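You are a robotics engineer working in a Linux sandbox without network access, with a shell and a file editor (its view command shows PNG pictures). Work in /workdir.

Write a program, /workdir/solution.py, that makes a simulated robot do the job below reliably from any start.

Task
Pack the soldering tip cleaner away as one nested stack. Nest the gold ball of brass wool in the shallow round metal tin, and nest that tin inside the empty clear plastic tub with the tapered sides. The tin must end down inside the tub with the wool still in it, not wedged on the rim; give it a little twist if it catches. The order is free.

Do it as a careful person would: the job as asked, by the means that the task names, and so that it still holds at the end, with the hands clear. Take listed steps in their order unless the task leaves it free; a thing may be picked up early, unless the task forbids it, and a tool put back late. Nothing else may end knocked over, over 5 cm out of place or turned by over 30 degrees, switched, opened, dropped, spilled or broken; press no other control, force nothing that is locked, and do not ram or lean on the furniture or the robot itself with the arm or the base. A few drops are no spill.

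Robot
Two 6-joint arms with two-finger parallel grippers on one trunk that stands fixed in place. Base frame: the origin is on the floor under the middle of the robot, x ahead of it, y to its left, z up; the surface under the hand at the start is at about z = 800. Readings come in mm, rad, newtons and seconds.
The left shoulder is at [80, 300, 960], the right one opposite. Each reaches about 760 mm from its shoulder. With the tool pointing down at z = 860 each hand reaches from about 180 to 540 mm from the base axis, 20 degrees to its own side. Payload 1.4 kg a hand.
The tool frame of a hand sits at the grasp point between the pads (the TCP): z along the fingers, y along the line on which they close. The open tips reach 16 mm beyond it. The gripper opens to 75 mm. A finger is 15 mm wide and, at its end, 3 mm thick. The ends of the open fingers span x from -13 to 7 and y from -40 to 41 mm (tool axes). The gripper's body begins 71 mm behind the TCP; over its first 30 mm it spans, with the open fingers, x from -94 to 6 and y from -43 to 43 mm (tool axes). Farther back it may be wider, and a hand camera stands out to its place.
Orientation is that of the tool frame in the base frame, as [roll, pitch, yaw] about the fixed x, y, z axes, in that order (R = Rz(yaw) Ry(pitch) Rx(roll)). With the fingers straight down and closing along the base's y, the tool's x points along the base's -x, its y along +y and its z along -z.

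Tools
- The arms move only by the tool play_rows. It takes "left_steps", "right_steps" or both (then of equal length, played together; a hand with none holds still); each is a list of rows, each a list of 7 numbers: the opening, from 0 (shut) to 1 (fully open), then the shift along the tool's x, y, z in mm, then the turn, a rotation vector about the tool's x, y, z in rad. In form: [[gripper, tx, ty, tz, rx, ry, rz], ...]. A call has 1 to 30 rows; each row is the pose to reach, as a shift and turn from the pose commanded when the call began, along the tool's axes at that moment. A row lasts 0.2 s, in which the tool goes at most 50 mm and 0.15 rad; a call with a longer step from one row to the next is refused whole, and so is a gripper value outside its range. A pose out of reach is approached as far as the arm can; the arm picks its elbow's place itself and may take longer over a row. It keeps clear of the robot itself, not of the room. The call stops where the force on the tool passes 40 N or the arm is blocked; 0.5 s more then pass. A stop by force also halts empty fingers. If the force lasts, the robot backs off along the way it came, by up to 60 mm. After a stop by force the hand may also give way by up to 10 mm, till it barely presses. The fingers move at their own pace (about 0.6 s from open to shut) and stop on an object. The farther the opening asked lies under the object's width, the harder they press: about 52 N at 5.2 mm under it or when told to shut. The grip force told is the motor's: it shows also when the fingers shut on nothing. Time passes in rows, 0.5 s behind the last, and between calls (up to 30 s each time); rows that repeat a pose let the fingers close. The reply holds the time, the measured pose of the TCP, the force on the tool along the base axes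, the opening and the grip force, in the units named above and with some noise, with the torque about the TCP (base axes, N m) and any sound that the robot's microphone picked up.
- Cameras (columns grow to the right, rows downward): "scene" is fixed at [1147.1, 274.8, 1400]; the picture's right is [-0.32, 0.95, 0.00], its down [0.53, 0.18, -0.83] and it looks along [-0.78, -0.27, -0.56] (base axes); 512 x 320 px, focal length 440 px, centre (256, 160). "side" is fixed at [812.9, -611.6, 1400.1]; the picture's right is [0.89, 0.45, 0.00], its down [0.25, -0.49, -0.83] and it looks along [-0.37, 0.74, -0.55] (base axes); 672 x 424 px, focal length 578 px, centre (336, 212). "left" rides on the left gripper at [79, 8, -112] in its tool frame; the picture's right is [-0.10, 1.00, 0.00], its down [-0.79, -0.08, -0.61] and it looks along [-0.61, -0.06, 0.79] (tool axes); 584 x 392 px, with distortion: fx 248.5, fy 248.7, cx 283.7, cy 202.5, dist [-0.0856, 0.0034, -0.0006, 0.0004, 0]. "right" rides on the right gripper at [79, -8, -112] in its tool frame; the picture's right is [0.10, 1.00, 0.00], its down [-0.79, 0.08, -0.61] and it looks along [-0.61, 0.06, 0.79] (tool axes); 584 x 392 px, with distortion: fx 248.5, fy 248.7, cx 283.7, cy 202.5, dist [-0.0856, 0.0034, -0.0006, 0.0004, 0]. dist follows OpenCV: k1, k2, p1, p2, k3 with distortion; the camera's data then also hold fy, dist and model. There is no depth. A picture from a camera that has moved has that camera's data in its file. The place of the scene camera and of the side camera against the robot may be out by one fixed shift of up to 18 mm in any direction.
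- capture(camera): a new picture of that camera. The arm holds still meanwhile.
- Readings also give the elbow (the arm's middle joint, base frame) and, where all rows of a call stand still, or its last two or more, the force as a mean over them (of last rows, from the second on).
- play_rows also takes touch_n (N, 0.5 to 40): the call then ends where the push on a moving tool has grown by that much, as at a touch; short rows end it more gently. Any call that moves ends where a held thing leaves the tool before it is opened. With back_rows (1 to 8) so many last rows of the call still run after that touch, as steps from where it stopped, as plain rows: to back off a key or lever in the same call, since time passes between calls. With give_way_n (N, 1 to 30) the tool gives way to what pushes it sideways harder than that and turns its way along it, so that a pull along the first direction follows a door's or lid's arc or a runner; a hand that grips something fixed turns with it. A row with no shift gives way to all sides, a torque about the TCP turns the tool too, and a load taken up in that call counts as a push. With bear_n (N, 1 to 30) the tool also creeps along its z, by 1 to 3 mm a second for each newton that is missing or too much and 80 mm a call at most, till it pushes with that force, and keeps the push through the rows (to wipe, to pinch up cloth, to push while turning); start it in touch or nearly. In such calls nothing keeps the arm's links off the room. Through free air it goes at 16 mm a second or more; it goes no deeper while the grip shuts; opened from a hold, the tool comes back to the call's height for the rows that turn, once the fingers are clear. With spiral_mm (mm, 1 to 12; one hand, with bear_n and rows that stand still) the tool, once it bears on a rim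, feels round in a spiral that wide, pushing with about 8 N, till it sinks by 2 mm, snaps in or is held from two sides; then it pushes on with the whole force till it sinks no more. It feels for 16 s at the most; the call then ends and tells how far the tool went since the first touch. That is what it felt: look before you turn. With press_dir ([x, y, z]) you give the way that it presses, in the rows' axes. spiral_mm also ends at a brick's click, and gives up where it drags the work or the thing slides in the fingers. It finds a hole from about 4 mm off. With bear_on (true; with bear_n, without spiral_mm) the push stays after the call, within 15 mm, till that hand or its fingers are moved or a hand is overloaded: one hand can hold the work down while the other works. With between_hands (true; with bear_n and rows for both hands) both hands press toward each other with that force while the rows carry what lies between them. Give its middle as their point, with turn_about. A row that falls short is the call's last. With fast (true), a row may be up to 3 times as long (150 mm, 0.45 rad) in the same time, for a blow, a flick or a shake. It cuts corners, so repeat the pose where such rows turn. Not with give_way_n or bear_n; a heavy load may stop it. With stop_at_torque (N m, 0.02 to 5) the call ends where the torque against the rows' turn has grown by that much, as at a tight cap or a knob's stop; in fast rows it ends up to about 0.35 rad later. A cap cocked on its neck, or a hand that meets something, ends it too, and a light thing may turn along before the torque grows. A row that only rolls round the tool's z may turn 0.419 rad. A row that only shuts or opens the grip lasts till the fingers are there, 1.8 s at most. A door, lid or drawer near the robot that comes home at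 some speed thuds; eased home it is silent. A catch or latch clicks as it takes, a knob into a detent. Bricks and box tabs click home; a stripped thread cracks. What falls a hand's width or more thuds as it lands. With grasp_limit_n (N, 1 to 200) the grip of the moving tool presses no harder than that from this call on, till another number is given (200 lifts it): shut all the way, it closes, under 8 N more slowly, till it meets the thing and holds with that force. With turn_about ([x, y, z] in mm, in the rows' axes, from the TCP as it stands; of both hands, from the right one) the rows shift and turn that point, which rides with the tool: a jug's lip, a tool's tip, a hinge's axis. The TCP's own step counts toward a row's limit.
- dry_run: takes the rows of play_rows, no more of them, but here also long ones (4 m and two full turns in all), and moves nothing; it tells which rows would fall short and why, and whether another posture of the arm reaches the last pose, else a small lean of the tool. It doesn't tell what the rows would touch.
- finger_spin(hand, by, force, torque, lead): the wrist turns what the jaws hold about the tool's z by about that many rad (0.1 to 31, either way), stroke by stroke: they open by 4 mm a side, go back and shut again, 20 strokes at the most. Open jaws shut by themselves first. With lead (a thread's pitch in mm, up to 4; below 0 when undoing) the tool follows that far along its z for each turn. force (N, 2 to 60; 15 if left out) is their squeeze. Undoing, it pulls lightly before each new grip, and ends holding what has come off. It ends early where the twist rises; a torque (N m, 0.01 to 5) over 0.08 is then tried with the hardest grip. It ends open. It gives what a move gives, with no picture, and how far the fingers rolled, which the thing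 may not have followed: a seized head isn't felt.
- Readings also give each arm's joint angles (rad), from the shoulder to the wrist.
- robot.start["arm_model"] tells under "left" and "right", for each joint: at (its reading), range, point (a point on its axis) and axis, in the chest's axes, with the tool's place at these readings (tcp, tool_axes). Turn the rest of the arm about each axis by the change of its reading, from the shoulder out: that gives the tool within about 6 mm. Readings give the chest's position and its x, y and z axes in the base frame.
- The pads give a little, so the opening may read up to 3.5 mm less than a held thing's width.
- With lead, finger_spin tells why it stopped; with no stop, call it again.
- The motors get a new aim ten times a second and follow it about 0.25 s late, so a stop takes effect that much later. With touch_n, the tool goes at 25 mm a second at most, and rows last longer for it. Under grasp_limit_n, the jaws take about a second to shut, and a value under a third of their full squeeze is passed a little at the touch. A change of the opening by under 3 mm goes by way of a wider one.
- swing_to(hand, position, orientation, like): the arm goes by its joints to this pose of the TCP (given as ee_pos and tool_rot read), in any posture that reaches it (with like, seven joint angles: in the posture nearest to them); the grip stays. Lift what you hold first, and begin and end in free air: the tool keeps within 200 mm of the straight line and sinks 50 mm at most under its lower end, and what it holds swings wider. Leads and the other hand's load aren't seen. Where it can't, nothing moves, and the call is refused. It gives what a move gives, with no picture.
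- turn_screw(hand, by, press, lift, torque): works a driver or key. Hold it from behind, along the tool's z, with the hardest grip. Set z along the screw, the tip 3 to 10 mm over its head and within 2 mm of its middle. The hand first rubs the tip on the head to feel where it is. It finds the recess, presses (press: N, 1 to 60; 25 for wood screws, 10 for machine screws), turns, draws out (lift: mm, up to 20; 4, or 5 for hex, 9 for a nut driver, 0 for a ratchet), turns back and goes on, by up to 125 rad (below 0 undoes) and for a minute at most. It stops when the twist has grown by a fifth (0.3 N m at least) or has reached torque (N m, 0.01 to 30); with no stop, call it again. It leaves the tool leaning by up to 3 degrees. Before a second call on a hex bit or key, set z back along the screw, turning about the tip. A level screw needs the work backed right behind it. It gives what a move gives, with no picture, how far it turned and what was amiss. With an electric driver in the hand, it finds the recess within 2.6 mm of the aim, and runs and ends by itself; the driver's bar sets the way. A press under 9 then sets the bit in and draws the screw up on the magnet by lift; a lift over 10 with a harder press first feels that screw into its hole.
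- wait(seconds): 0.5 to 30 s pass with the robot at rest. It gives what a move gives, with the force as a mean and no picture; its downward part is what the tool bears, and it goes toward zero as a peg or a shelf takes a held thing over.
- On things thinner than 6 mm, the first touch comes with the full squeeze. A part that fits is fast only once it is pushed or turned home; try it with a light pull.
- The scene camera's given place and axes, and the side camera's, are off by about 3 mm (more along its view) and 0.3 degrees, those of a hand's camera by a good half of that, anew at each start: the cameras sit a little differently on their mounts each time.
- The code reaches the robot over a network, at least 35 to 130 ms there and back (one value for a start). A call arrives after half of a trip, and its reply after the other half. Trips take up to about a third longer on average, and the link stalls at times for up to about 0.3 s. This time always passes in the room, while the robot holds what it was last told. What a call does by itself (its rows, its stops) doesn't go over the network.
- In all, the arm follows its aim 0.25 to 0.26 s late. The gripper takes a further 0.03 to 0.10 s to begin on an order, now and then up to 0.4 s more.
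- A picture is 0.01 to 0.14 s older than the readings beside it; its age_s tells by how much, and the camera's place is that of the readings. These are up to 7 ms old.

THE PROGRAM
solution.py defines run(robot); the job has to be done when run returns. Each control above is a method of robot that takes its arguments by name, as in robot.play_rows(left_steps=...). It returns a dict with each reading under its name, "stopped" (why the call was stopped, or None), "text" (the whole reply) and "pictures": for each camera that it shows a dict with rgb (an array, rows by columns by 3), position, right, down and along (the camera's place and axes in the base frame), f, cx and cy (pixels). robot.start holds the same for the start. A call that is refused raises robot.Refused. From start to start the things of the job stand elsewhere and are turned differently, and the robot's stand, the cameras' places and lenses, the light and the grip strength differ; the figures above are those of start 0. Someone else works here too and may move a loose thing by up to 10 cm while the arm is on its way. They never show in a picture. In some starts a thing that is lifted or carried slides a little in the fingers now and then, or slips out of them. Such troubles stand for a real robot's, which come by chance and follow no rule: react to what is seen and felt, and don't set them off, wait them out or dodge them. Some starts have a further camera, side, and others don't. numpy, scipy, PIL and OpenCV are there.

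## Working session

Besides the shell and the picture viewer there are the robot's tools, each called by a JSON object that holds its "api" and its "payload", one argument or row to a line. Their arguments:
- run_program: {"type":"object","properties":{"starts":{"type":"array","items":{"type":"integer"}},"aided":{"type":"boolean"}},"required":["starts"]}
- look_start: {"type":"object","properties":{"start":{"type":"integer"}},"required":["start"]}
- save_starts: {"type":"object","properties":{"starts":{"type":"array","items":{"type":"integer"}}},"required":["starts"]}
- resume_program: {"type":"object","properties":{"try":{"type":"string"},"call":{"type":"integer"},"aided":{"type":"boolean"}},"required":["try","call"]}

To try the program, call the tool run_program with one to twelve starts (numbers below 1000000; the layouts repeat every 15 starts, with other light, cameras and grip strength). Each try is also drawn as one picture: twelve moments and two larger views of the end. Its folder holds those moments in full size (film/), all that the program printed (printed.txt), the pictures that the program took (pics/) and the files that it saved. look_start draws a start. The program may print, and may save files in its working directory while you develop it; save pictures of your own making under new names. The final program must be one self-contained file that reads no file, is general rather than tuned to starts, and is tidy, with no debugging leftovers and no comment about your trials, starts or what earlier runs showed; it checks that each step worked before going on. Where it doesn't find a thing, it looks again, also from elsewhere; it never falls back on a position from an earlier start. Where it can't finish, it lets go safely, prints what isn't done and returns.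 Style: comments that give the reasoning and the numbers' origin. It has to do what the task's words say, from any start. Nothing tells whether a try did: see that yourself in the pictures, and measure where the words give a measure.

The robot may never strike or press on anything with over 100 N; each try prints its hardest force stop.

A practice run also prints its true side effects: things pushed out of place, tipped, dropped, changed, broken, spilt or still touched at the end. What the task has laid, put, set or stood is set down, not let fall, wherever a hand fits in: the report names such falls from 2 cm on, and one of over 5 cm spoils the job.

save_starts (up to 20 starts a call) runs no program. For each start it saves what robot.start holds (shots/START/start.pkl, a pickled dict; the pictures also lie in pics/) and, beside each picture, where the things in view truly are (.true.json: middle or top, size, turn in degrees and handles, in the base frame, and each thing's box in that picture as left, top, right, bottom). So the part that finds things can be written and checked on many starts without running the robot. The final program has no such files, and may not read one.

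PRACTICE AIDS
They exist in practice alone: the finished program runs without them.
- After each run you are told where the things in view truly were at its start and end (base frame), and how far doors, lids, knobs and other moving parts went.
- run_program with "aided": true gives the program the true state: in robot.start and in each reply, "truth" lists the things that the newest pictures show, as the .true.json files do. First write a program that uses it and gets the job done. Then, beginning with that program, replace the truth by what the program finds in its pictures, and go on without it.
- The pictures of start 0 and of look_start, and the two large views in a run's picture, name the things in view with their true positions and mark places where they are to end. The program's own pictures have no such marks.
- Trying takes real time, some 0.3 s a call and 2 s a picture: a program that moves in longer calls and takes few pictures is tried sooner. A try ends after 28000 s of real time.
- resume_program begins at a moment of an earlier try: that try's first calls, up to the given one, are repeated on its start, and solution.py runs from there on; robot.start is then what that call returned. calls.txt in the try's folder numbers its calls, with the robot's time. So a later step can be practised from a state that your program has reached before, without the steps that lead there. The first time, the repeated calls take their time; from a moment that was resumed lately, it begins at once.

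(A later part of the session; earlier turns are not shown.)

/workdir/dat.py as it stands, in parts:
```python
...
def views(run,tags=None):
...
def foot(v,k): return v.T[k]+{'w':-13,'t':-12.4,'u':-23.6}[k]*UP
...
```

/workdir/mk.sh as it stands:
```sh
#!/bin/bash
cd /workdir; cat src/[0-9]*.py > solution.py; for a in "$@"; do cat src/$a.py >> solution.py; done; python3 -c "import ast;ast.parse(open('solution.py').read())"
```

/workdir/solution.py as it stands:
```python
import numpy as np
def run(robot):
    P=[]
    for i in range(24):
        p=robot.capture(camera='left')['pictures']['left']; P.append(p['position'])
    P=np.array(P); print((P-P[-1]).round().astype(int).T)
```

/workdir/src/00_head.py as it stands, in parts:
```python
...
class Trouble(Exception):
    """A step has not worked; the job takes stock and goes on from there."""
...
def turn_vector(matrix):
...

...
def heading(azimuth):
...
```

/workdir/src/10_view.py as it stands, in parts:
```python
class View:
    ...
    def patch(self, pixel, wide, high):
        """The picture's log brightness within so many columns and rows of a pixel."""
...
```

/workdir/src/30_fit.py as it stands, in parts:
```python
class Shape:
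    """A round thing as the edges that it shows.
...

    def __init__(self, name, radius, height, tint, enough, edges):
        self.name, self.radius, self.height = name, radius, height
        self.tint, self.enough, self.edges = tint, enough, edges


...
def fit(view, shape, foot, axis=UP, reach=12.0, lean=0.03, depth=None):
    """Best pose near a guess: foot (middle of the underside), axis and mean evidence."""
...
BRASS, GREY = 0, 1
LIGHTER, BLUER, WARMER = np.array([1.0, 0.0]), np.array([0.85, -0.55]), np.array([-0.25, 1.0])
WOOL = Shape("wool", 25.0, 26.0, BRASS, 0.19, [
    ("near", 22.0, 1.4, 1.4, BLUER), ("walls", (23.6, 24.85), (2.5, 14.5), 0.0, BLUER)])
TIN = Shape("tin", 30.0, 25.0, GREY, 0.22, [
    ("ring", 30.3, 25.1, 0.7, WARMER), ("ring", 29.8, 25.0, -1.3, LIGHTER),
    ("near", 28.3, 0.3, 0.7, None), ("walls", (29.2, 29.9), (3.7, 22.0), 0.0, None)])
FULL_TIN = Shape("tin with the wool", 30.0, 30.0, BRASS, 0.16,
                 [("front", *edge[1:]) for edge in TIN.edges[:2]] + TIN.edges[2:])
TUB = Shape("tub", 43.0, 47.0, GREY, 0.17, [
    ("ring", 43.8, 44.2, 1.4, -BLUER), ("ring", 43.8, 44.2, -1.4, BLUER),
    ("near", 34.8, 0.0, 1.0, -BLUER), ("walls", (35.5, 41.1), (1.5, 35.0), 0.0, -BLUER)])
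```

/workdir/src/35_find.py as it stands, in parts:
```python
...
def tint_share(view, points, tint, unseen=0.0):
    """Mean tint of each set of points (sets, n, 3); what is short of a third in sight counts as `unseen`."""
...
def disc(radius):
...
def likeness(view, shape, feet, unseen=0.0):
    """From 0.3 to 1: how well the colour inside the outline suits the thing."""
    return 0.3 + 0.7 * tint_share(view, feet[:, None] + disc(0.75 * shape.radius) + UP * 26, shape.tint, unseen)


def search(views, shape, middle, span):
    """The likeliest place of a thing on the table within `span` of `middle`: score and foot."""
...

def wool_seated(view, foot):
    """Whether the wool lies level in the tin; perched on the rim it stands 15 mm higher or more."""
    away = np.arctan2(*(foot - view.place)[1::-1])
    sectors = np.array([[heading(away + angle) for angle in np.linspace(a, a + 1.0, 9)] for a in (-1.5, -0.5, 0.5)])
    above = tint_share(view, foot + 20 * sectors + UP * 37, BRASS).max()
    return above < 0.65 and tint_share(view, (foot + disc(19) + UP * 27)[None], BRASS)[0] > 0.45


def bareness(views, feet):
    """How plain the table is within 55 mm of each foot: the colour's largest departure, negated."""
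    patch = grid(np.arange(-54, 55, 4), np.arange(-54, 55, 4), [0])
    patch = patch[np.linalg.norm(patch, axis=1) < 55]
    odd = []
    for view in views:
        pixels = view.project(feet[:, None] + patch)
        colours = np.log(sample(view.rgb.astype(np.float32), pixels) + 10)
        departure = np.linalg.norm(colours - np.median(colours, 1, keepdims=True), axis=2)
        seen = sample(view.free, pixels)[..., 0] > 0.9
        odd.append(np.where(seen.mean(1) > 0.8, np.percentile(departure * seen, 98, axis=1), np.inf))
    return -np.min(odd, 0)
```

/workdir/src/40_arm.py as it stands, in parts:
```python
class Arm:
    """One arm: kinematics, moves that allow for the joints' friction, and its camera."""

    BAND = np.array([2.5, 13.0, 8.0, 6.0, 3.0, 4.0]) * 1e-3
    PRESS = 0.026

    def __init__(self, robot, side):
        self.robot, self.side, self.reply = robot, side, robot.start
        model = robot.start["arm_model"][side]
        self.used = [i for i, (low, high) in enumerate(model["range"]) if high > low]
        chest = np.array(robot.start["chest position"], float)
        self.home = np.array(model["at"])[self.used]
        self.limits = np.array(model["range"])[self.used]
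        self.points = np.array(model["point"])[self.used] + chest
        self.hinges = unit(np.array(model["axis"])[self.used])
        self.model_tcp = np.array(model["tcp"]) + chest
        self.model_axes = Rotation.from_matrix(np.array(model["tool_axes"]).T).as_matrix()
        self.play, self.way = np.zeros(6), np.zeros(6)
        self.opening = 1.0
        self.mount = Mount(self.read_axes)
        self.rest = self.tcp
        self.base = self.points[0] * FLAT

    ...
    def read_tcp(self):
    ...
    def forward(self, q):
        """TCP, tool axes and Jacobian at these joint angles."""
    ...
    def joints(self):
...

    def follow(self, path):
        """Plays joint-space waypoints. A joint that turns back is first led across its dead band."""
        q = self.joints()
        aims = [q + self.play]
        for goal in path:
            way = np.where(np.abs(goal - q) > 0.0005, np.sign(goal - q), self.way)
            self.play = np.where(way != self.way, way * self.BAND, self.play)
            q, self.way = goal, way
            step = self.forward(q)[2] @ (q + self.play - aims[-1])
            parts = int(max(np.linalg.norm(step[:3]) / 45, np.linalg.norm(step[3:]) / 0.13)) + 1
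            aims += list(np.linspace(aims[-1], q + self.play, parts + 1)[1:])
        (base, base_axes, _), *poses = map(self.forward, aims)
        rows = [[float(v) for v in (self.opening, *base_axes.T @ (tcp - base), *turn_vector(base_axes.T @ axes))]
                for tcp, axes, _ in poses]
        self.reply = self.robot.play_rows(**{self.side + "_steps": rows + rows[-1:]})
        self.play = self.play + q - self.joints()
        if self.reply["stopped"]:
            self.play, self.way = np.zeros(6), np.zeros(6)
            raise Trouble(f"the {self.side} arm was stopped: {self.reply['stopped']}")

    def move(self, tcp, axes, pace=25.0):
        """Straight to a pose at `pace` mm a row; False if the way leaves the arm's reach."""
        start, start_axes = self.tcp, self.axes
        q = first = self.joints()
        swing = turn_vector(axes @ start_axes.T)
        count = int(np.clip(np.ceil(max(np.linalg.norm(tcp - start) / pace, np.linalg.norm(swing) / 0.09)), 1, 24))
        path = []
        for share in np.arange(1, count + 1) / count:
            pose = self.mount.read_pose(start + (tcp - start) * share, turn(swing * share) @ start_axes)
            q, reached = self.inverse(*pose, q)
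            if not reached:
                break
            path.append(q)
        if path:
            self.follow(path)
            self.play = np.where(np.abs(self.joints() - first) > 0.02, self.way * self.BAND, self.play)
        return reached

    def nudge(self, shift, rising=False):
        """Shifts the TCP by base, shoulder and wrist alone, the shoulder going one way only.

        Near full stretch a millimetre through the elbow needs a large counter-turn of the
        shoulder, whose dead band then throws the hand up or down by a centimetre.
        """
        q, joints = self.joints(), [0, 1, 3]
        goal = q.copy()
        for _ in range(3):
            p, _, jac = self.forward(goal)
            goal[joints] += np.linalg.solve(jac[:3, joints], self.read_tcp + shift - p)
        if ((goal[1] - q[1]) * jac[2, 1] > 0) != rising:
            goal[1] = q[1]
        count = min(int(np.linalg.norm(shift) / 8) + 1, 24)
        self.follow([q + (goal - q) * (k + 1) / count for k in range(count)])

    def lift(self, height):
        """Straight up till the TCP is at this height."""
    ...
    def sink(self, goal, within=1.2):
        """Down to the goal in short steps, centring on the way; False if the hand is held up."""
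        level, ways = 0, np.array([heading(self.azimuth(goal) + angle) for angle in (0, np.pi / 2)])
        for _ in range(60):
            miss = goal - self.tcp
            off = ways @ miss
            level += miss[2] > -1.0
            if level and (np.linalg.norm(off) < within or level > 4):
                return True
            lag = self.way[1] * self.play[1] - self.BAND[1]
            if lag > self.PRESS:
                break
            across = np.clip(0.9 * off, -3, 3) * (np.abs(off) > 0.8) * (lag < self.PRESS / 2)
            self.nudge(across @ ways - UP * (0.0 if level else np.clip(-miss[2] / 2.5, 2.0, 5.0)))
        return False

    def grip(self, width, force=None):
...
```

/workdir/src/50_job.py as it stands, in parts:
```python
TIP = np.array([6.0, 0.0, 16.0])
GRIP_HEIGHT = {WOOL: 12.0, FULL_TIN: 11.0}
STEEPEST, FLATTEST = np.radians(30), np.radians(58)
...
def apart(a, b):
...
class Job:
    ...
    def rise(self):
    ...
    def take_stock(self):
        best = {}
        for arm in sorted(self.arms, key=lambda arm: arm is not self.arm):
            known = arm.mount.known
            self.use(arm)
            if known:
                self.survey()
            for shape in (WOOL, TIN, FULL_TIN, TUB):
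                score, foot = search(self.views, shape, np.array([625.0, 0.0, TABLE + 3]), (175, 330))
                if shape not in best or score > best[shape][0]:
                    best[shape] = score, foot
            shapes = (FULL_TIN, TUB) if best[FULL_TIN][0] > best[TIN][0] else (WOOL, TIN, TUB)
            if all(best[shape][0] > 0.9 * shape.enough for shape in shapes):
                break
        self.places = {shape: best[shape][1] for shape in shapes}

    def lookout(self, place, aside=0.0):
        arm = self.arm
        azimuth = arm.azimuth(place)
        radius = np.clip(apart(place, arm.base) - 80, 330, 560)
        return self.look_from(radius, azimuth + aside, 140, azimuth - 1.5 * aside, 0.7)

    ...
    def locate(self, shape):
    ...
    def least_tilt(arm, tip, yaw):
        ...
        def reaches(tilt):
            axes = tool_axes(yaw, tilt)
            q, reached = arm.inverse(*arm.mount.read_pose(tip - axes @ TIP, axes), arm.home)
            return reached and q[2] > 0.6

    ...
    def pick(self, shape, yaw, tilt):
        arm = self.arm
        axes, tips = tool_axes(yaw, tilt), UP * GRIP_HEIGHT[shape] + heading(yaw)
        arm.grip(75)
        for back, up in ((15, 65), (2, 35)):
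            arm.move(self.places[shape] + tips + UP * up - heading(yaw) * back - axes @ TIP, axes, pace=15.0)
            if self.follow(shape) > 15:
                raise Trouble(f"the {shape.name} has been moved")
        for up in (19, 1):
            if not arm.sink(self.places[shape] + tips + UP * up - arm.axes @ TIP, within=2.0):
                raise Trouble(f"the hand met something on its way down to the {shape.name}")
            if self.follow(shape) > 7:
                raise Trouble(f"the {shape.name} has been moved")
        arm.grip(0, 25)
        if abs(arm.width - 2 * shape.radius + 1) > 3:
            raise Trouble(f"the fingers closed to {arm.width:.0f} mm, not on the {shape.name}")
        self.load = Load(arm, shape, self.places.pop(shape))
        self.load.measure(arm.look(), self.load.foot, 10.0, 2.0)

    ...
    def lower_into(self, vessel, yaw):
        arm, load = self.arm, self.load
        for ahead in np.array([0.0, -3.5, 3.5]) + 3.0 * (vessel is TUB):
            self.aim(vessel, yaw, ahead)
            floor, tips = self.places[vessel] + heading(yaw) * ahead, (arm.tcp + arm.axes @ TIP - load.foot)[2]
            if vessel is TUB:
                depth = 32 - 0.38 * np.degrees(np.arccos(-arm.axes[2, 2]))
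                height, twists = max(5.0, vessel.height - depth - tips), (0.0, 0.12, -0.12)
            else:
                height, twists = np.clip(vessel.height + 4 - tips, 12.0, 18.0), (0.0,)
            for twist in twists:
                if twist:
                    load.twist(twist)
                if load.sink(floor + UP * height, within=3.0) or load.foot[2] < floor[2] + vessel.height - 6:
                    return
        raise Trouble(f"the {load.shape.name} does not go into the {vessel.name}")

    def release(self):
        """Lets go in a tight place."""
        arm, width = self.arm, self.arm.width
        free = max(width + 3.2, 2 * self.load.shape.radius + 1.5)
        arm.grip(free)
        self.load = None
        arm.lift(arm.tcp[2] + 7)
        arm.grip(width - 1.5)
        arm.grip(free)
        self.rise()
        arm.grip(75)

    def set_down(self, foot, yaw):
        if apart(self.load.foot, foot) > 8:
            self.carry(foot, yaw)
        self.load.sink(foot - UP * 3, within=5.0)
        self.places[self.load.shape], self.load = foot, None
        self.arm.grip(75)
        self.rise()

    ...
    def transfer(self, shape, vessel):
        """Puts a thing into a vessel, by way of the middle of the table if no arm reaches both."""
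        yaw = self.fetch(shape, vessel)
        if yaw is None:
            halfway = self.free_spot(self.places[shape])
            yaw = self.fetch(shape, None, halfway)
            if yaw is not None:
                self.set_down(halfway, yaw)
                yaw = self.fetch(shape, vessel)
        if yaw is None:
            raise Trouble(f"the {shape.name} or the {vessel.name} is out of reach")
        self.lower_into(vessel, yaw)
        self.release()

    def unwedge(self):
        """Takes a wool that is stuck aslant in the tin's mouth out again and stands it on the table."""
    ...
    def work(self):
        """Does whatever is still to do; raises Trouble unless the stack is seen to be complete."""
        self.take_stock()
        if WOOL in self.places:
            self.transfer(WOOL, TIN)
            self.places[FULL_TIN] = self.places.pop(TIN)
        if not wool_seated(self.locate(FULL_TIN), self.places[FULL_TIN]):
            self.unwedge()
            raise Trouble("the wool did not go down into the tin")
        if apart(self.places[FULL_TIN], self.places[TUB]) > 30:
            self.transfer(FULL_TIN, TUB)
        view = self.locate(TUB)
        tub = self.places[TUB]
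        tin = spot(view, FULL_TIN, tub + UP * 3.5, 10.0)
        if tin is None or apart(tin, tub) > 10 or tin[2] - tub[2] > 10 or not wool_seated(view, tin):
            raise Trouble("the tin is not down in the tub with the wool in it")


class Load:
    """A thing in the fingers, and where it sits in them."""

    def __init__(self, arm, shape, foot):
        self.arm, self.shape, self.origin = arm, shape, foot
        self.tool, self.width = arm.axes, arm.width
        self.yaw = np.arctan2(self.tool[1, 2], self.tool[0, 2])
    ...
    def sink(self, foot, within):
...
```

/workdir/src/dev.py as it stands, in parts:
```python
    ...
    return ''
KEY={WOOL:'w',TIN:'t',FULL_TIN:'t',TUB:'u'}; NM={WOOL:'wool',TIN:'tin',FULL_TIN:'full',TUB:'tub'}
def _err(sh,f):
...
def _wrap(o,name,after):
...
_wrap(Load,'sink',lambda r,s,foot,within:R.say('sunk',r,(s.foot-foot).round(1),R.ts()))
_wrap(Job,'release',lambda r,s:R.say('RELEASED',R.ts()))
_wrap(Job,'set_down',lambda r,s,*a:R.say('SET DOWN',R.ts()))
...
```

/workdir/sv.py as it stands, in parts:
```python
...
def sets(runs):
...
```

```bash
cd /workdir && python3 - <<'E'
p='src/40_arm.py'; s=open(p).read()
s=s.replace("    PRESS = 0.026\n","    PRESS = 24.0\n")
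s=s.replace("        self.play, self.way = np.zeros(6), np.zeros(6)\n        self.opening","        self.aim, self.way = self.joints(), np.zeros(6)\n        self.opening")
a=s.index('    def follow(self, path):'); b=s.index('    def move(self')
s=s[:a]+'''    def follow(self, path):
        """Plays joint-space waypoints. A joint that turns back is first led across its dead band."""
        q, aims = self.joints(), [self.aim]
        lead = self.aim - q
        for goal in path:
            way = np.where(np.abs(goal - q) > 0.0005, np.sign(goal - q), self.way)
            lead = np.where(way != self.way, way * self.BAND, lead)
            q, self.way = goal, way
            step = q + lead - aims[-1]
            shift, swing = np.linalg.norm((self.forward(q)[2] @ step).reshape(2, 3), axis=1)
            parts = int(max(shift / 45, swing / 0.13, np.abs(step).max() / 0.1)) + 1
            aims += list(np.linspace(aims[-1], q + lead, parts + 1)[1:])
        for first in range(1, len(aims), 29):
            self.play(aims[first:first + 29])

    def play(self, aims):
        """One call, with a row for each set of joint angles and one more to come to rest."""
        base, base_axes, _ = self.forward(self.aim)
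        rows = [[float(v) for v in (self.opening, *base_axes.T @ (tcp - base), *turn_vector(base_axes.T @ axes))]
                for tcp, axes, _ in map(self.forward, aims + aims[-1:])]
        self.reply = self.robot.play_rows(**{self.side + "_steps": rows})
        self.aim = aims[-1]
        if self.reply["stopped"]:
            self.aim, self.way = self.joints(), np.zeros(6)
            raise Trouble(f"the {self.side} arm was stopped: {self.reply['stopped']}")

'''+s[b:]
s=s.replace("count = int(np.clip(np.ceil(max(np.linalg.norm(tcp - start) / pace, np.linalg.norm(swing) / 0.09)), 1, 24))",
"count = int(max(np.linalg.norm(tcp - start) / pace, np.linalg.norm(swing) / 0.09)) + 1")
s=s.replace("            self.play = np.where(np.abs(self.joints() - first) > 0.02, self.way * self.BAND, self.play)\n",
"            q = self.joints()\n            self.aim = np.where(np.abs(q - first) > 0.02, q + self.way * self.BAND, self.aim)\n")
s=s.replace("count = min(int(np.linalg.norm(shift) / 8) + 1, 24)","count = int(np.linalg.norm(shift) / 8) + 1")
s=s.replace("            lag = self.way[1] * self.play[1] - self.BAND[1]\n","            lag = self.read_tcp[2] - self.forward(self.aim)[0][2]\n")
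s=s.replace("(lag < self.PRESS / 2)","(lag < 0.7 * self.PRESS)")
open(p,'w').write(s)

p='src/30_fit.py'; s=open(p).read()
s=s.replace('''    def __init__(self, name, radius, height, tint, enough, edges):
        self.name, self.radius, self.height = name, radius, height
        self.tint, self.enough, self.edges = tint, enough, edges''','''    def __init__(self, name, radius, height, tint, patch, enough, edges):
        self.name, self.radius, self.height = name, radius, height
        self.tint, self.patch, self.enough, self.edges = tint, patch, enough, edges''')
s=s.replace('BRASS, 0.19, [','BRASS, (19, 26), 0.19, [').replace('GREY, 0.22, [','GREY, (22, 26), 0.22, [').replace('BRASS, 0.16,','BRASS, (22, 26), 0.16,').replace('GREY, 0.17, [','GREY, (32, 26), 0.17, [')
s=s.rstrip('\n')+'\nSTACK = Shape("packed tub", 43.0, 47.0, BRASS, (15, 33), 0.15, TUB.edges)\n'
open(p,'w').write(s)
p='src/35_find.py'; s=open(p).read()
s=s.replace("    return 0.3 + 0.7 * tint_share(view, feet[:, None] + disc(0.75 * shape.radius) + UP * 26, shape.tint, unseen)",
"    radius, height = shape.patch\n    return 0.3 + 0.7 * tint_share(view, feet[:, None] + disc(radius) + UP * height, shape.tint, unseen)")
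open(p,'w').write(s)
E
cat > t16.py <<'E'
from dat import *
for run in ('018_start1','018_start0','018_start2','018_start6','017_start3','018_start5','018_start4'):
    V=views('runs/'+run); S=[v for v in V if v.tag=='survey']; sets=[S[i:i+4] for i in range(0,len(S),4)]
    for vs in sets[:5 if run=='018_start1' else 2]:
        v=vs[-1]; out=''
        for sh in (TUB,STACK):
            sc,f=search(vs,sh,np.array([625.,0,803]),(175,330)); out+=' %s %.2f %s'%(sh.name,sc,(f-foot(v,'u')).round())
        print(run,v.i,v.side,'done' if apart(v.T['u'],v.T['t'])<10 else 'open',out)
    for v in [v for v in V if v.tag=='locate' and 'u' in v.T and apart(v.T['u'],v.T['t'])<10 and v.T['t'][2]<818][:4]:
        f,a,w=fit(v,STACK,foot(v,'u')+UP*3,reach=18); away=np.arctan2(*(f - v.place)[1::-1])
        sectors = np.array([[heading(away + angle) for angle in np.linspace(a, a + 1.0, 9)] for a in (-1.5, -0.5, 0.5)])
        print('   ',v.i,(f-foot(v,'u')).round(1),'worth %.2f like %.2f'%(w,likeness(v,STACK,f[None])[0]),'above',[round(float(tint_share(v,f+20*sectors+UP*h,BRASS).max()),2) for h in (40,44,48)])
E
python3 t16.py
```

```text
018_start1 9 right open  tub 0.16 [-2. -3.  3.] packed tub 0.04 [   6. -253.    3.]
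018_start1 28 right open  tub 0.17 [-7. -6.  3.] packed tub 0.08 [   8. -276.    3.]
018_start1 92 left open  tub 0.23 [-10.  -3.   3.] packed tub 0.08 [ -47. -488.    3.]
018_start1 158 left done  tub 0.19 [-10.  -0.   3.] packed tub 0.26 [-8. -0.  3.]
018_start1 168 right done  tub 0.13 [-6. -8.  3.] packed tub 0.12 [-6. -8.  3.]
    147 [-20.5  18.3  17.1] worth 0.08 like 0.30 above [0.0, 0.0, 0.03]
    149 [-2.9 -5.4  2.2] worth 0.39 like 1.00 above [0.03, 0.0, 0.0]
    172 [-3.1 -4.2  1.1] worth 0.34 like 1.00 above [0.06, 0.0, 0.0]
    174 [-5.1 -5.8  1.5] worth 0.38 like 1.00 above [0.04, 0.0, 0.0]
018_start0 9 right open  tub 0.18 [  0. -10.   3.] packed tub 0.05 [106.  57.   3.]
018_start0 101 right open  tub 0.17 [ 8. -0.  3.] packed tub 0.05 [ -12. -263.    3.]
    673 [7.7 1.7 5. ] worth 0.33 like 1.00 above [0.0, 0.0, 0.0]
018_start2 9 right open  tub 0.18 [ 3. -6.  3.] packed tub 0.08 [  38. -268.    3.]
018_start2 65 left open  tub 0.23 [ 8. -8.  3.] packed tub 0.05 [-12. -98.   3.]
    117 [ 0.8 -3.7  7.5] worth 0.35 like 1.00 above [0.0, 0.0, 0.0]
018_start6 9 right open  tub 0.17 [-2. -6.  3.] packed tub 0.05 [ -64. -260.    3.]
018_start6 69 left open  tub 0.19 [13. -3.  3.] packed tub 0.04 [  -7. -100.    3.]
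    123 [3.2 2.6 8.4] worth 0.33 like 1.00 above [0.0, 0.0, 0.0]
017_start3 9 right open  tub 0.19 [ 7. -4.  3.] packed tub 0.08 [ 64. 463.   3.]
017_start3 20 left open  tub 0.09 [50. 88.  3.] packed tub 0.03 [ -3. 268.   3.]
    150 [-0.6 -7.1  6.3] worth 0.29 like 0.99 above [0.05, 0.02, 0.0]
    152 [-4.3 -3.8  5.1] worth 0.25 like 0.99 above [0.01, 0.0, 0.0]
    154 [ 3.  -6.1  6.3] worth 0.30 like 1.00 above [0.03, 0.0, 0.0]
018_start5 9 right open  tub 0.13 [  0. -10.   3.] packed tub 0.06 [106.  47.   3.]
018_start5 19 left open  tub 0.15 [-4. -6.  3.] packed tub 0.07 [ -17. -478.    3.]
018_start4 9 right open  tub 0.13 [ -7. -13.   3.] packed tub 0.06 [  16. -276.    3.]
018_start4 19 left open  tub 0.22 [-7. -0.  3.] packed tub 0.07 [ -44. -493.    3.]
```

```bash
cd /workdir && python3 - <<'E'
p='src/35_find.py'; s=open(p).read()
a=s.index('def wool_seated'); b=s.index('def bareness')
s=s[:a]+'''def wool_seated(view, shape, foot):
    """Whether the wool lies level in the tin; stuck aslant it stands 15 mm higher or more."""
    away = np.arctan2(*(foot - view.place)[1::-1])
    sectors = np.array([[heading(away + angle) for angle in np.linspace(a, a + 1.0, 9)] for a in (-1.5, -0.5, 0.5)])
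    above = tint_share(view, foot + 20 * sectors + UP * (shape.patch[1] + 11), BRASS).max()
    return above < 0.65 and likeness(view, shape, foot[None])[0] > 0.6


'''+s[b:]
open(p,'w').write(s)
p='src/50_job.py'; s=open(p).read()
s=s.replace("FULL_TIN: 11.0}","FULL_TIN: 13.5}")
a=s.index('            for shape in (WOOL, TIN, FULL_TIN, TUB):'); b=s.index('    def lookout(')
s=s[:a]+'''            for shape in (WOOL, TIN, FULL_TIN, TUB, STACK):
                score, foot = search(self.views, shape, np.array([625.0, 0.0, TABLE + 3]), (175, 330))
                if score >= scores.get(shape, 0.0):
                    scores[shape], feet[shape] = score, foot
            if scores[STACK] > 0.11:
                shapes = (STACK,)
            elif scores[FULL_TIN] > 0.35 * (scores[WOOL] + scores[TIN]):
                shapes = (FULL_TIN, TUB)
            else:
                shapes = (WOOL, TIN, TUB)
            if all(scores[shape] > 0.9 * shape.enough for shape in shapes):
                break
        self.places = {shape: feet[shape] for shape in shapes}

'''+s[b:]
s=s.replace("        best = {}\n","        scores, feet = {}, {}\n")
s=s.replace("return reached and q[2] > 0.6","return reached and q[2] > np.interp(np.degrees(tilt), (42, 50, 58), (1.1, 0.9, 0.7))")
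a=s.index('        for up in (19, 1):'); b=s.index('        arm.grip(0, 25)')
s=s[:a]+'''        for up in (19, 1, 1, 1):
            goal = self.places[shape] + tips + UP * up - arm.axes @ TIP
            if arm.tcp[2] < goal[2] - 3:
                arm.lift(goal[2] + 8)
            if not arm.sink(goal, within=2.0):
                raise Trouble(f"the hand met something on its way down to the {shape.name}")
            if self.follow(shape) > 7:
                raise Trouble(f"the {shape.name} has been moved")
            miss = self.places[shape] + tips - arm.tcp - arm.axes @ TIP
            if abs(miss[2]) < 3.5 and apart(miss, 0) < 5:
                break
'''+s[b:]
s=s.replace("depth = 32 - 0.38","depth = 30.5 - 0.38")
a=s.index('    def release(self):'); b=s.index('    def set_down(')
s=s[:a]+'''    def release(self, vessel):
        """Lets go inside a vessel, and leaves it only when the fingers are felt to be free."""
        arm, width = self.arm, self.arm.width
        for _ in range(6):
            arm.grip(width + 4.5 if vessel is TUB else 75)
            if arm.width > 72:
                break
            arm.grip(width - 3.5, 50)
            if arm.width < width - 2.5:
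                break
            arm.lift(arm.tcp[2] + 5)
        else:
            raise Trouble(f"the fingers are jammed in the {vessel.name}")
        self.load = None
        self.rise()
        arm.grip(75)

'''+s[b:]
s=s.replace("        self.release()\n","        self.release(vessel)\n")
a=s.index('        if not wool_seated(self.locate(FULL_TIN)'); b=s.index('class Load:')
s=s[:a]+'''        if FULL_TIN in self.places:
            if apart(self.places[FULL_TIN], self.places[TUB]) > 40:
                if not wool_seated(self.locate(FULL_TIN), FULL_TIN, self.places[FULL_TIN]):
                    self.unwedge()
                    raise Trouble("the wool did not go down into the tin")
                self.transfer(FULL_TIN, TUB)
            self.places = {STACK: self.places[TUB]}
        if not wool_seated(self.locate(STACK), STACK, self.places[STACK]):
            raise Trouble("the tin is not down in the tub with the wool in it")


'''+s[b:]
open(p,'w').write(s)
p='src/dev.py'; s=open(p).read()
s=s.replace("TUB:'u'}","TUB:'u',STACK:'u'}").replace("TUB:'tub'}","TUB:'tub',STACK:'stack'}").replace("_wrap(Job,'release',lambda r,s:","_wrap(Job,'release',lambda r,s,*a:")
open(p,'w').write(s)
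E
./mk.sh dev
```

```text
(no output)
```

{"api": "run_program", "payload": {
  "starts": [0,1,4,5],
  "aided": true
}}

```text
start 0: the program ran to its end; ended at 177 s after 147 calls; force stops 0; side effects: none; picture: runs/022_start0/film.png
truly, at the start (base frame, mm): brass wool middle [623.0, -120.0, 813.0], turned -136.0 degrees; tip cleaner tin middle [630.0, 0.0, 812.0], turned -90.0 degrees; plastic tub middle [642.0, 123.0, 824.0], turned -137.0 degrees; rechargeable battery middle [508.0, 326.0, 828.0], turned -15.0 degrees; rechargeable battery middle [510.0, 348.0, 828.0], turned -38.0 degrees; cross-head terminal screw middle [523.0, -256.0, 828.0], turned to 0.0 degrees (shut 0.0, open 340.0); rechargeable battery middle [511.0, 369.0, 828.0], turned -61.0 degrees; cleaning brush middle [515.0, -380.0, 817.0], turned -78.0 degrees; stripped wire middle [531.0, -257.0, 817.0], turned -7.0 degrees; rechargeable battery middle [513.0, 391.0, 828.0], turned -84.0 degrees; terminal block middle [525.0, -240.0, 813.0], turned -97.0 degrees; battery rack middle [512.0, 380.0, 808.0], turned -94.0 degrees; slotted terminal screw middle [527.0, -224.0, 828.0], turned to 0.0 degrees (shut 0.0, open 340.0); repair form pad middle [529.0, 226.0, 803.0], turned -97.0 degrees; rechargeable battery middle [514.0, 412.0, 828.0], turned -107.0 degrees; stripped wire middle [535.0, -225.0, 817.0], turned -7.0 degrees
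truly, at the end (base frame, mm): brass wool middle [640.0, 126.0, 821.0], turned -111.0 degrees; tip cleaner tin middle [640.0, 126.0, 816.0], turned -80.0 degrees; plastic tub middle [643.0, 125.0, 824.0], turned -137.0 degrees; rechargeable battery middle [508.0, 326.0, 828.0], turned -15.0 degrees; rechargeable battery middle [510.0, 348.0, 828.0], turned -38.0 degrees; rechargeable battery middle [511.0, 369.0, 828.0], turned -61.0 degrees; cross-head terminal screw middle [523.0, -256.0, 828.0], turned to 0.0 degrees (shut 0.0, open 340.0); cleaning brush middle [515.0, -380.0, 817.0], turned -78.0 degrees; rechargeable battery middle [513.0, 391.0, 828.0], turned -84.0 degrees; slotted terminal screw middle [527.0, -224.0, 828.0], turned to 0.0 degrees (shut 0.0, open 340.0); stripped wire middle [531.0, -257.0, 817.0], turned -7.0 degrees; battery rack middle [512.0, 380.0, 808.0], turned -94.0 degrees; terminal block middle [525.0, -240.0, 813.0], turned -97.0 degrees; rechargeable battery middle [514.0, 412.0, 828.0], turned -107.0 degrees; stripped wire middle [535.0, -225.0, 817.0], turned -7.0 degrees; repair form pad middle [529.0, 226.0, 803.0], turned -97.0 degrees
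truly, parts that move: cross-head terminal screw turns from 0 (shut) to 340 (open) degrees: 0 at the start, 0 to 0 on the way, 0 at the end; slotted terminal screw turns from 0 (shut) to 340 (open) degrees: 0 at the start, 0 to 0 on the way, 0 at the end; pouch zip slides from 0 (shut) to 110 (open) mm: 0 at the start, 0 to 0 on the way, 0 at the end; bit case lid turns from 0 (shut) to 150 (open) degrees: -0 at the start, -0 to -0 on the way, -0 at the end; bit case latch turns from 0 (shut) to 75 (open) degrees: 0 at the start, 0 to 0 on the way, 0 at the end
The wool is in the tin, and the tin is in the tub.

start 1: the program ran to its end; ended at 202 s after 160 calls; force stops 0; side effects: none; picture: runs/022_start1/film.png
truly, at the start (base frame, mm): brass wool middle [650.0, -60.0, 813.0], turned -90.0 degrees; tip cleaner tin middle [612.0, 38.0, 812.0], turned 103.0 degrees; plastic tub middle [642.0, 173.0, 824.0], turned -137.0 degrees; cleaning brush middle [515.0, -330.0, 817.0], turned -78.0 degrees; rechargeable battery middle [508.0, 376.0, 828.0], turned -15.0 degrees; repair form pad middle [529.0, 276.0, 803.0], turned -97.0 degrees; rechargeable battery middle [510.0, 398.0, 828.0], turned -38.0 degrees; rechargeable battery middle [511.0, 419.0, 828.0], turned -61.0 degrees; terminal block middle [525.0, -190.0, 813.0], turned -97.0 degrees; slotted terminal screw middle [527.0, -174.0, 828.0], turned to 0.0 degrees (shut 0.0, open 340.0); battery rack middle [512.0, 430.0, 808.0], turned -94.0 degrees; rechargeable battery middle [513.0, 441.0, 828.0], turned -84.0 degrees; rechargeable battery middle [514.0, 462.0, 828.0], turned -107.0 degrees; lid middle [610.0, -300.0, 847.0], turned -120.0 degrees; flux jar middle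 [610.0, -300.0, 825.0], turned -120.0 degrees; rechargeable battery middle [516.0, 484.0, 828.0], turned -130.0 degrees
truly, at the end (base frame, mm): brass wool middle [643.0, 175.0, 821.0], turned -55.0 degrees; tip cleaner tin middle [643.0, 174.0, 816.0], turned 123.0 degrees; plastic tub middle [642.0, 174.0, 824.0], turned -137.0 degrees; cleaning brush middle [515.0, -330.0, 817.0], turned -78.0 degrees; rechargeable battery middle [508.0, 376.0, 828.0], turned -15.0 degrees; rechargeable battery middle [510.0, 398.0, 828.0], turned -38.0 degrees; cross-head terminal screw middle [523.0, -206.0, 828.0], turned to 0.0 degrees (shut 0.0, open 340.0); repair form pad middle [529.0, 276.0, 803.0], turned -97.0 degrees; rechargeable battery middle [511.0, 419.0, 828.0], turned -61.0 degrees; slotted terminal screw middle [527.0, -174.0, 828.0], turned to 0.0 degrees (shut 0.0, open 340.0); terminal block middle [525.0, -190.0, 813.0], turned -97.0 degrees; rechargeable battery middle [513.0, 441.0, 828.0], turned -84.0 degrees; battery rack middle [512.0, 430.0, 808.0], turned -94.0 degrees; lid middle [610.0, -300.0, 847.0], turned -120.0 degrees; rechargeable battery middle [514.0, 462.0, 828.0], turned -107.0 degrees; flux jar middle [610.0, -300.0, 825.0], turned -120.0 degrees
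truly, parts that move: slotted terminal screw turns from 0 (shut) to 340 (open) degrees: 0 at the start, 0 to 0 on the way, 0 at the end; cross-head terminal screw turns from 0 (shut) to 340 (open) degrees: 0 at the start, 0 to 0 on the way, 0 at the end; pouch zip slides from 0 (shut) to 110 (open) mm: 0 at the start, 0 to 0 on the way, 0 at the end; tool pouch lid turns from 0 (shut) to 160 (open) degrees: -0 at the start, -0 to -0 on the way, -0 at the end; bit case latch turns from 0 (shut) to 75 (open) degrees: 0 at the start, 0 to 0 on the way, 0 at the end; bit case lid turns from 0 (shut) to 150 (open) degrees: -0 at the start, -0 to -0 on the way, -0 at the end
T: the left arm was stopped: stopped in row 10 (left hand): the held thin
The wool is in the tin, and the tin is in the tub.

start 4: the program ran to its end; ended at 171 s after 123 calls; force stops 0; side effects: none; picture: runs/022_start4/film.png
truly, at the start (base frame, mm): brass wool middle [681.0, -78.0, 813.0], turned -85.0 degrees; tip cleaner tin middle [630.0, 50.0, 812.0], turned -90.0 degrees; plastic tub middle [642.0, 173.0, 824.0], turned -137.0 degrees; cleaning brush middle [515.0, -330.0, 817.0], turned -78.0 degrees; rechargeable battery middle [508.0, 376.0, 828.0], turned -15.0 degrees; rechargeable battery middle [510.0, 398.0, 828.0], turned -38.0 degrees; repair form pad middle [529.0, 276.0, 803.0], turned -97.0 degrees; cross-head terminal screw middle [523.0, -206.0, 828.0], turned to 0.0 degrees (shut 0.0, open 340.0); rechargeable battery middle [511.0, 419.0, 828.0], turned -61.0 degrees; terminal block middle [525.0, -190.0, 813.0], turned -97.0 degrees; slotted terminal screw middle [527.0, -174.0, 828.0], turned to 0.0 degrees (shut 0.0, open 340.0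); battery rack middle [512.0, 430.0, 808.0], turned -94.0 degrees; rechargeable battery middle [513.0, 441.0, 828.0], turned -84.0 degrees; rechargeable battery middle [514.0, 462.0, 828.0], turned -107.0 degrees; lid middle [610.0, -300.0, 847.0], turned -120.0 degrees; flux jar middle [610.0, -300.0, 825.0], turned -120.0 degrees
truly, at the end (base frame, mm): brass wool middle [643.0, 173.0, 821.0], turned -16.0 degrees; tip cleaner tin middle [642.0, 174.0, 816.0], turned -79.0 degrees; plastic tub middle [642.0, 174.0, 824.0], turned -137.0 degrees; cleaning brush middle [515.0, -330.0, 817.0], turned -78.0 degrees; rechargeable battery middle [508.0, 376.0, 828.0], turned -15.0 degrees; cross-head terminal screw middle [523.0, -206.0, 828.0], turned to 0.0 degrees (shut 0.0, open 340.0); rechargeable battery middle [510.0, 398.0, 828.0], turned -38.0 degrees; repair form pad middle [529.0, 276.0, 803.0], turned -97.0 degrees; rechargeable battery middle [511.0, 419.0, 828.0], turned -61.0 degrees; slotted terminal screw middle [527.0, -174.0, 828.0], turned to 0.0 degrees (shut 0.0, open 340.0); terminal block middle [525.0, -190.0, 813.0], turned -97.0 degrees; rechargeable battery middle [513.0, 441.0, 828.0], turned -84.0 degrees; battery rack middle [512.0, 430.0, 808.0], turned -94.0 degrees; lid middle [610.0, -300.0, 847.0], turned -120.0 degrees; rechargeable battery middle [514.0, 462.0, 828.0], turned -107.0 degrees; flux jar middle [610.0, -300.0, 825.0], turned -120.0 degrees
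truly, parts that move: cross-head terminal screw turns from 0 (shut) to 340 (open) degrees: 0 at the start, 0 to 0 on the way, 0 at the end; slotted terminal screw turns from 0 (shut) to 340 (open) degrees: 0 at the start, 0 to 0 on the way, 0 at the end; pouch zip slides from 0 (shut) to 110 (open) mm: 0 at the start, 0 to 0 on the way, 0 at the end; tool pouch lid turns from 0 (shut) to 160 (open) degrees: -0 at the start, -0 to -0 on the way, -0 at the end; bit case latch turns from 0 (shut) to 75 (open) degrees: 0 at the start, 0 to 0 on the way, 0 at the end; bit case lid turns from 0 (shut) to 150 (open) degrees: -0 at the start, -0 to -0 on the way, -0 at the end
The wool is in the tin, and the tin is in the tub.

start 5: the program ran to its end; ended at 186 s after 118 calls; force stops 0; side effects: none; picture: runs/022_start5/film.png
truly, at the start (base frame, mm): brass wool middle [663.0, -47.0, 813.0], turned 5.0 degrees; tip cleaner tin middle [572.0, 135.0, 812.0], turned 83.0 degrees; plastic tub middle [692.0, 173.0, 824.0], turned -137.0 degrees; cleaning brush middle [565.0, -330.0, 817.0], turned -78.0 degrees; rechargeable battery middle [558.0, 376.0, 828.0], turned -15.0 degrees; rechargeable battery middle [560.0, 398.0, 828.0], turned -38.0 degrees; repair form pad middle [579.0, 276.0, 803.0], turned -97.0 degrees; rechargeable battery middle [561.0, 419.0, 828.0], turned -61.0 degrees; terminal block middle [575.0, -190.0, 813.0], turned -97.0 degrees; battery rack middle [562.0, 430.0, 808.0], turned -94.0 degrees; rechargeable battery middle [563.0, 441.0, 828.0], turned -84.0 degrees; rechargeable battery middle [564.0, 462.0, 828.0], turned -107.0 degrees; rechargeable battery middle [566.0, 484.0, 828.0], turned -130.0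 degrees; lid middle [660.0, -300.0, 847.0], turned -120.0 degrees; flux jar middle [660.0, -300.0, 825.0], turned -120.0 degrees; kitchen scale middle [608.0, -520.0, 809.0], turned 0.0 degrees
truly, at the end (base frame, mm): brass wool middle [690.0, 175.0, 821.0], turned 31.0 degrees; tip cleaner tin middle [689.0, 175.0, 816.0], turned 93.0 degrees; plastic tub middle [692.0, 173.0, 824.0], turned -137.0 degrees; cleaning brush middle [565.0, -330.0, 817.0], turned -78.0 degrees; rechargeable battery middle [558.0, 376.0, 828.0], turned -15.0 degrees; rechargeable battery middle [560.0, 398.0, 828.0], turned -38.0 degrees; cross-head terminal screw middle [573.0, -206.0, 828.0], turned to 0.0 degrees (shut 0.0, open 340.0); repair form pad middle [579.0, 276.0, 803.0], turned -97.0 degrees; rechargeable battery middle [561.0, 419.0, 828.0], turned -61.0 degrees; slotted terminal screw middle [577.0, -174.0, 828.0], turned to 0.0 degrees (shut 0.0, open 340.0); terminal block middle [575.0, -190.0, 813.0], turned -97.0 degrees; rechargeable battery middle [563.0, 441.0, 828.0], turned -84.0 degrees; battery rack middle [562.0, 430.0, 808.0], turned -94.0 degrees; rechargeable battery middle [564.0, 462.0, 828.0], turned -107.0 degrees; lid middle [660.0, -300.0, 847.0], turned -120.0 degrees; rechargeable battery middle [566.0, 484.0, 828.0], turned -130.0 degrees
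truly, parts that move: slotted terminal screw turns from 0 (shut) to 340 (open) degrees: 0 at the start, 0 to 0 on the way, 0 at the end; cross-head terminal screw turns from 0 (shut) to 340 (open) degrees: 0 at the start, 0 to 0 on the way, 0 at the end; pouch zip slides from 0 (shut) to 110 (open) mm: 0 at the start, 0 to 0 on the way, 0 at the end; tool pouch lid turns from 0 (shut) to 160 (open) degrees: -0 at the start, -0 to -0 on the way, -0 at the end; bit case latch turns from 0 (shut) to 75 (open) degrees: 0 at the start, 0 to 0 on the way, 0 at the end; bit case lid turns from 0 (shut) to 150 (open) degrees: -0 at the start, -0 to -0 on the way, -0 at the end
T: the left arm was stopped: stopped in row 15 (left hand): the held thin
The wool is in the tin, and the tin is in the tub.
```

```bash
cd /workdir; ls; cat mk.sh; wc -l src/*.py; ls runs | tail -20
```

```text
an1.py
an2.py
an3.py
an4.py
an5.py
ba.py
calib.py
common.py
dat.py
exp_base.py
jl.py
kin.py
lag.py
mk.sh
pairs.py
pics
runs
sheet.py
shots
solution.py
src
src_old1
src_old2
start0
steps.py
sv.py
t1.py
t10.py
t11.py
t12.py
t13.py
t14.py
t15.py
t16.py
t2.py
t3.py
t4.py
t5.py
t6.py
t7.py
t8.py
t9.py
t_mount.py
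v
#!/bin/bash
cd /workdir; cat src/[0-9]*.py > solution.py; for a in "$@"; do cat src/$a.py >> solution.py; done; python3 -c "import ast;ast.parse(open('solution.py').read())"
   35 src/00_head.py
   68 src/10_view.py
   87 src/20_track.py
  134 src/30_fit.py
   85 src/35_find.py
  172 src/40_arm.py
  405 src/50_job.py
   66 src/dev.py
   38 src/dev_rec.py
   52 src/exp1.py
   18 src/exp2.py
   56 src/exp3.py
   68 src/exp4.py
   22 src/exp5.py
   24 src/exp6.py
   37 src/exp7.py
   16 src/exp8.py
 1383 total
013_start5
014_start3
014_start5
015_start5
016_start5
017_start1
017_start3
018_start0
018_start1
018_start2
018_start4
018_start5
018_start6
019_start0
020_start0
021_start1
022_start0
022_start1
022_start4
022_start5
```

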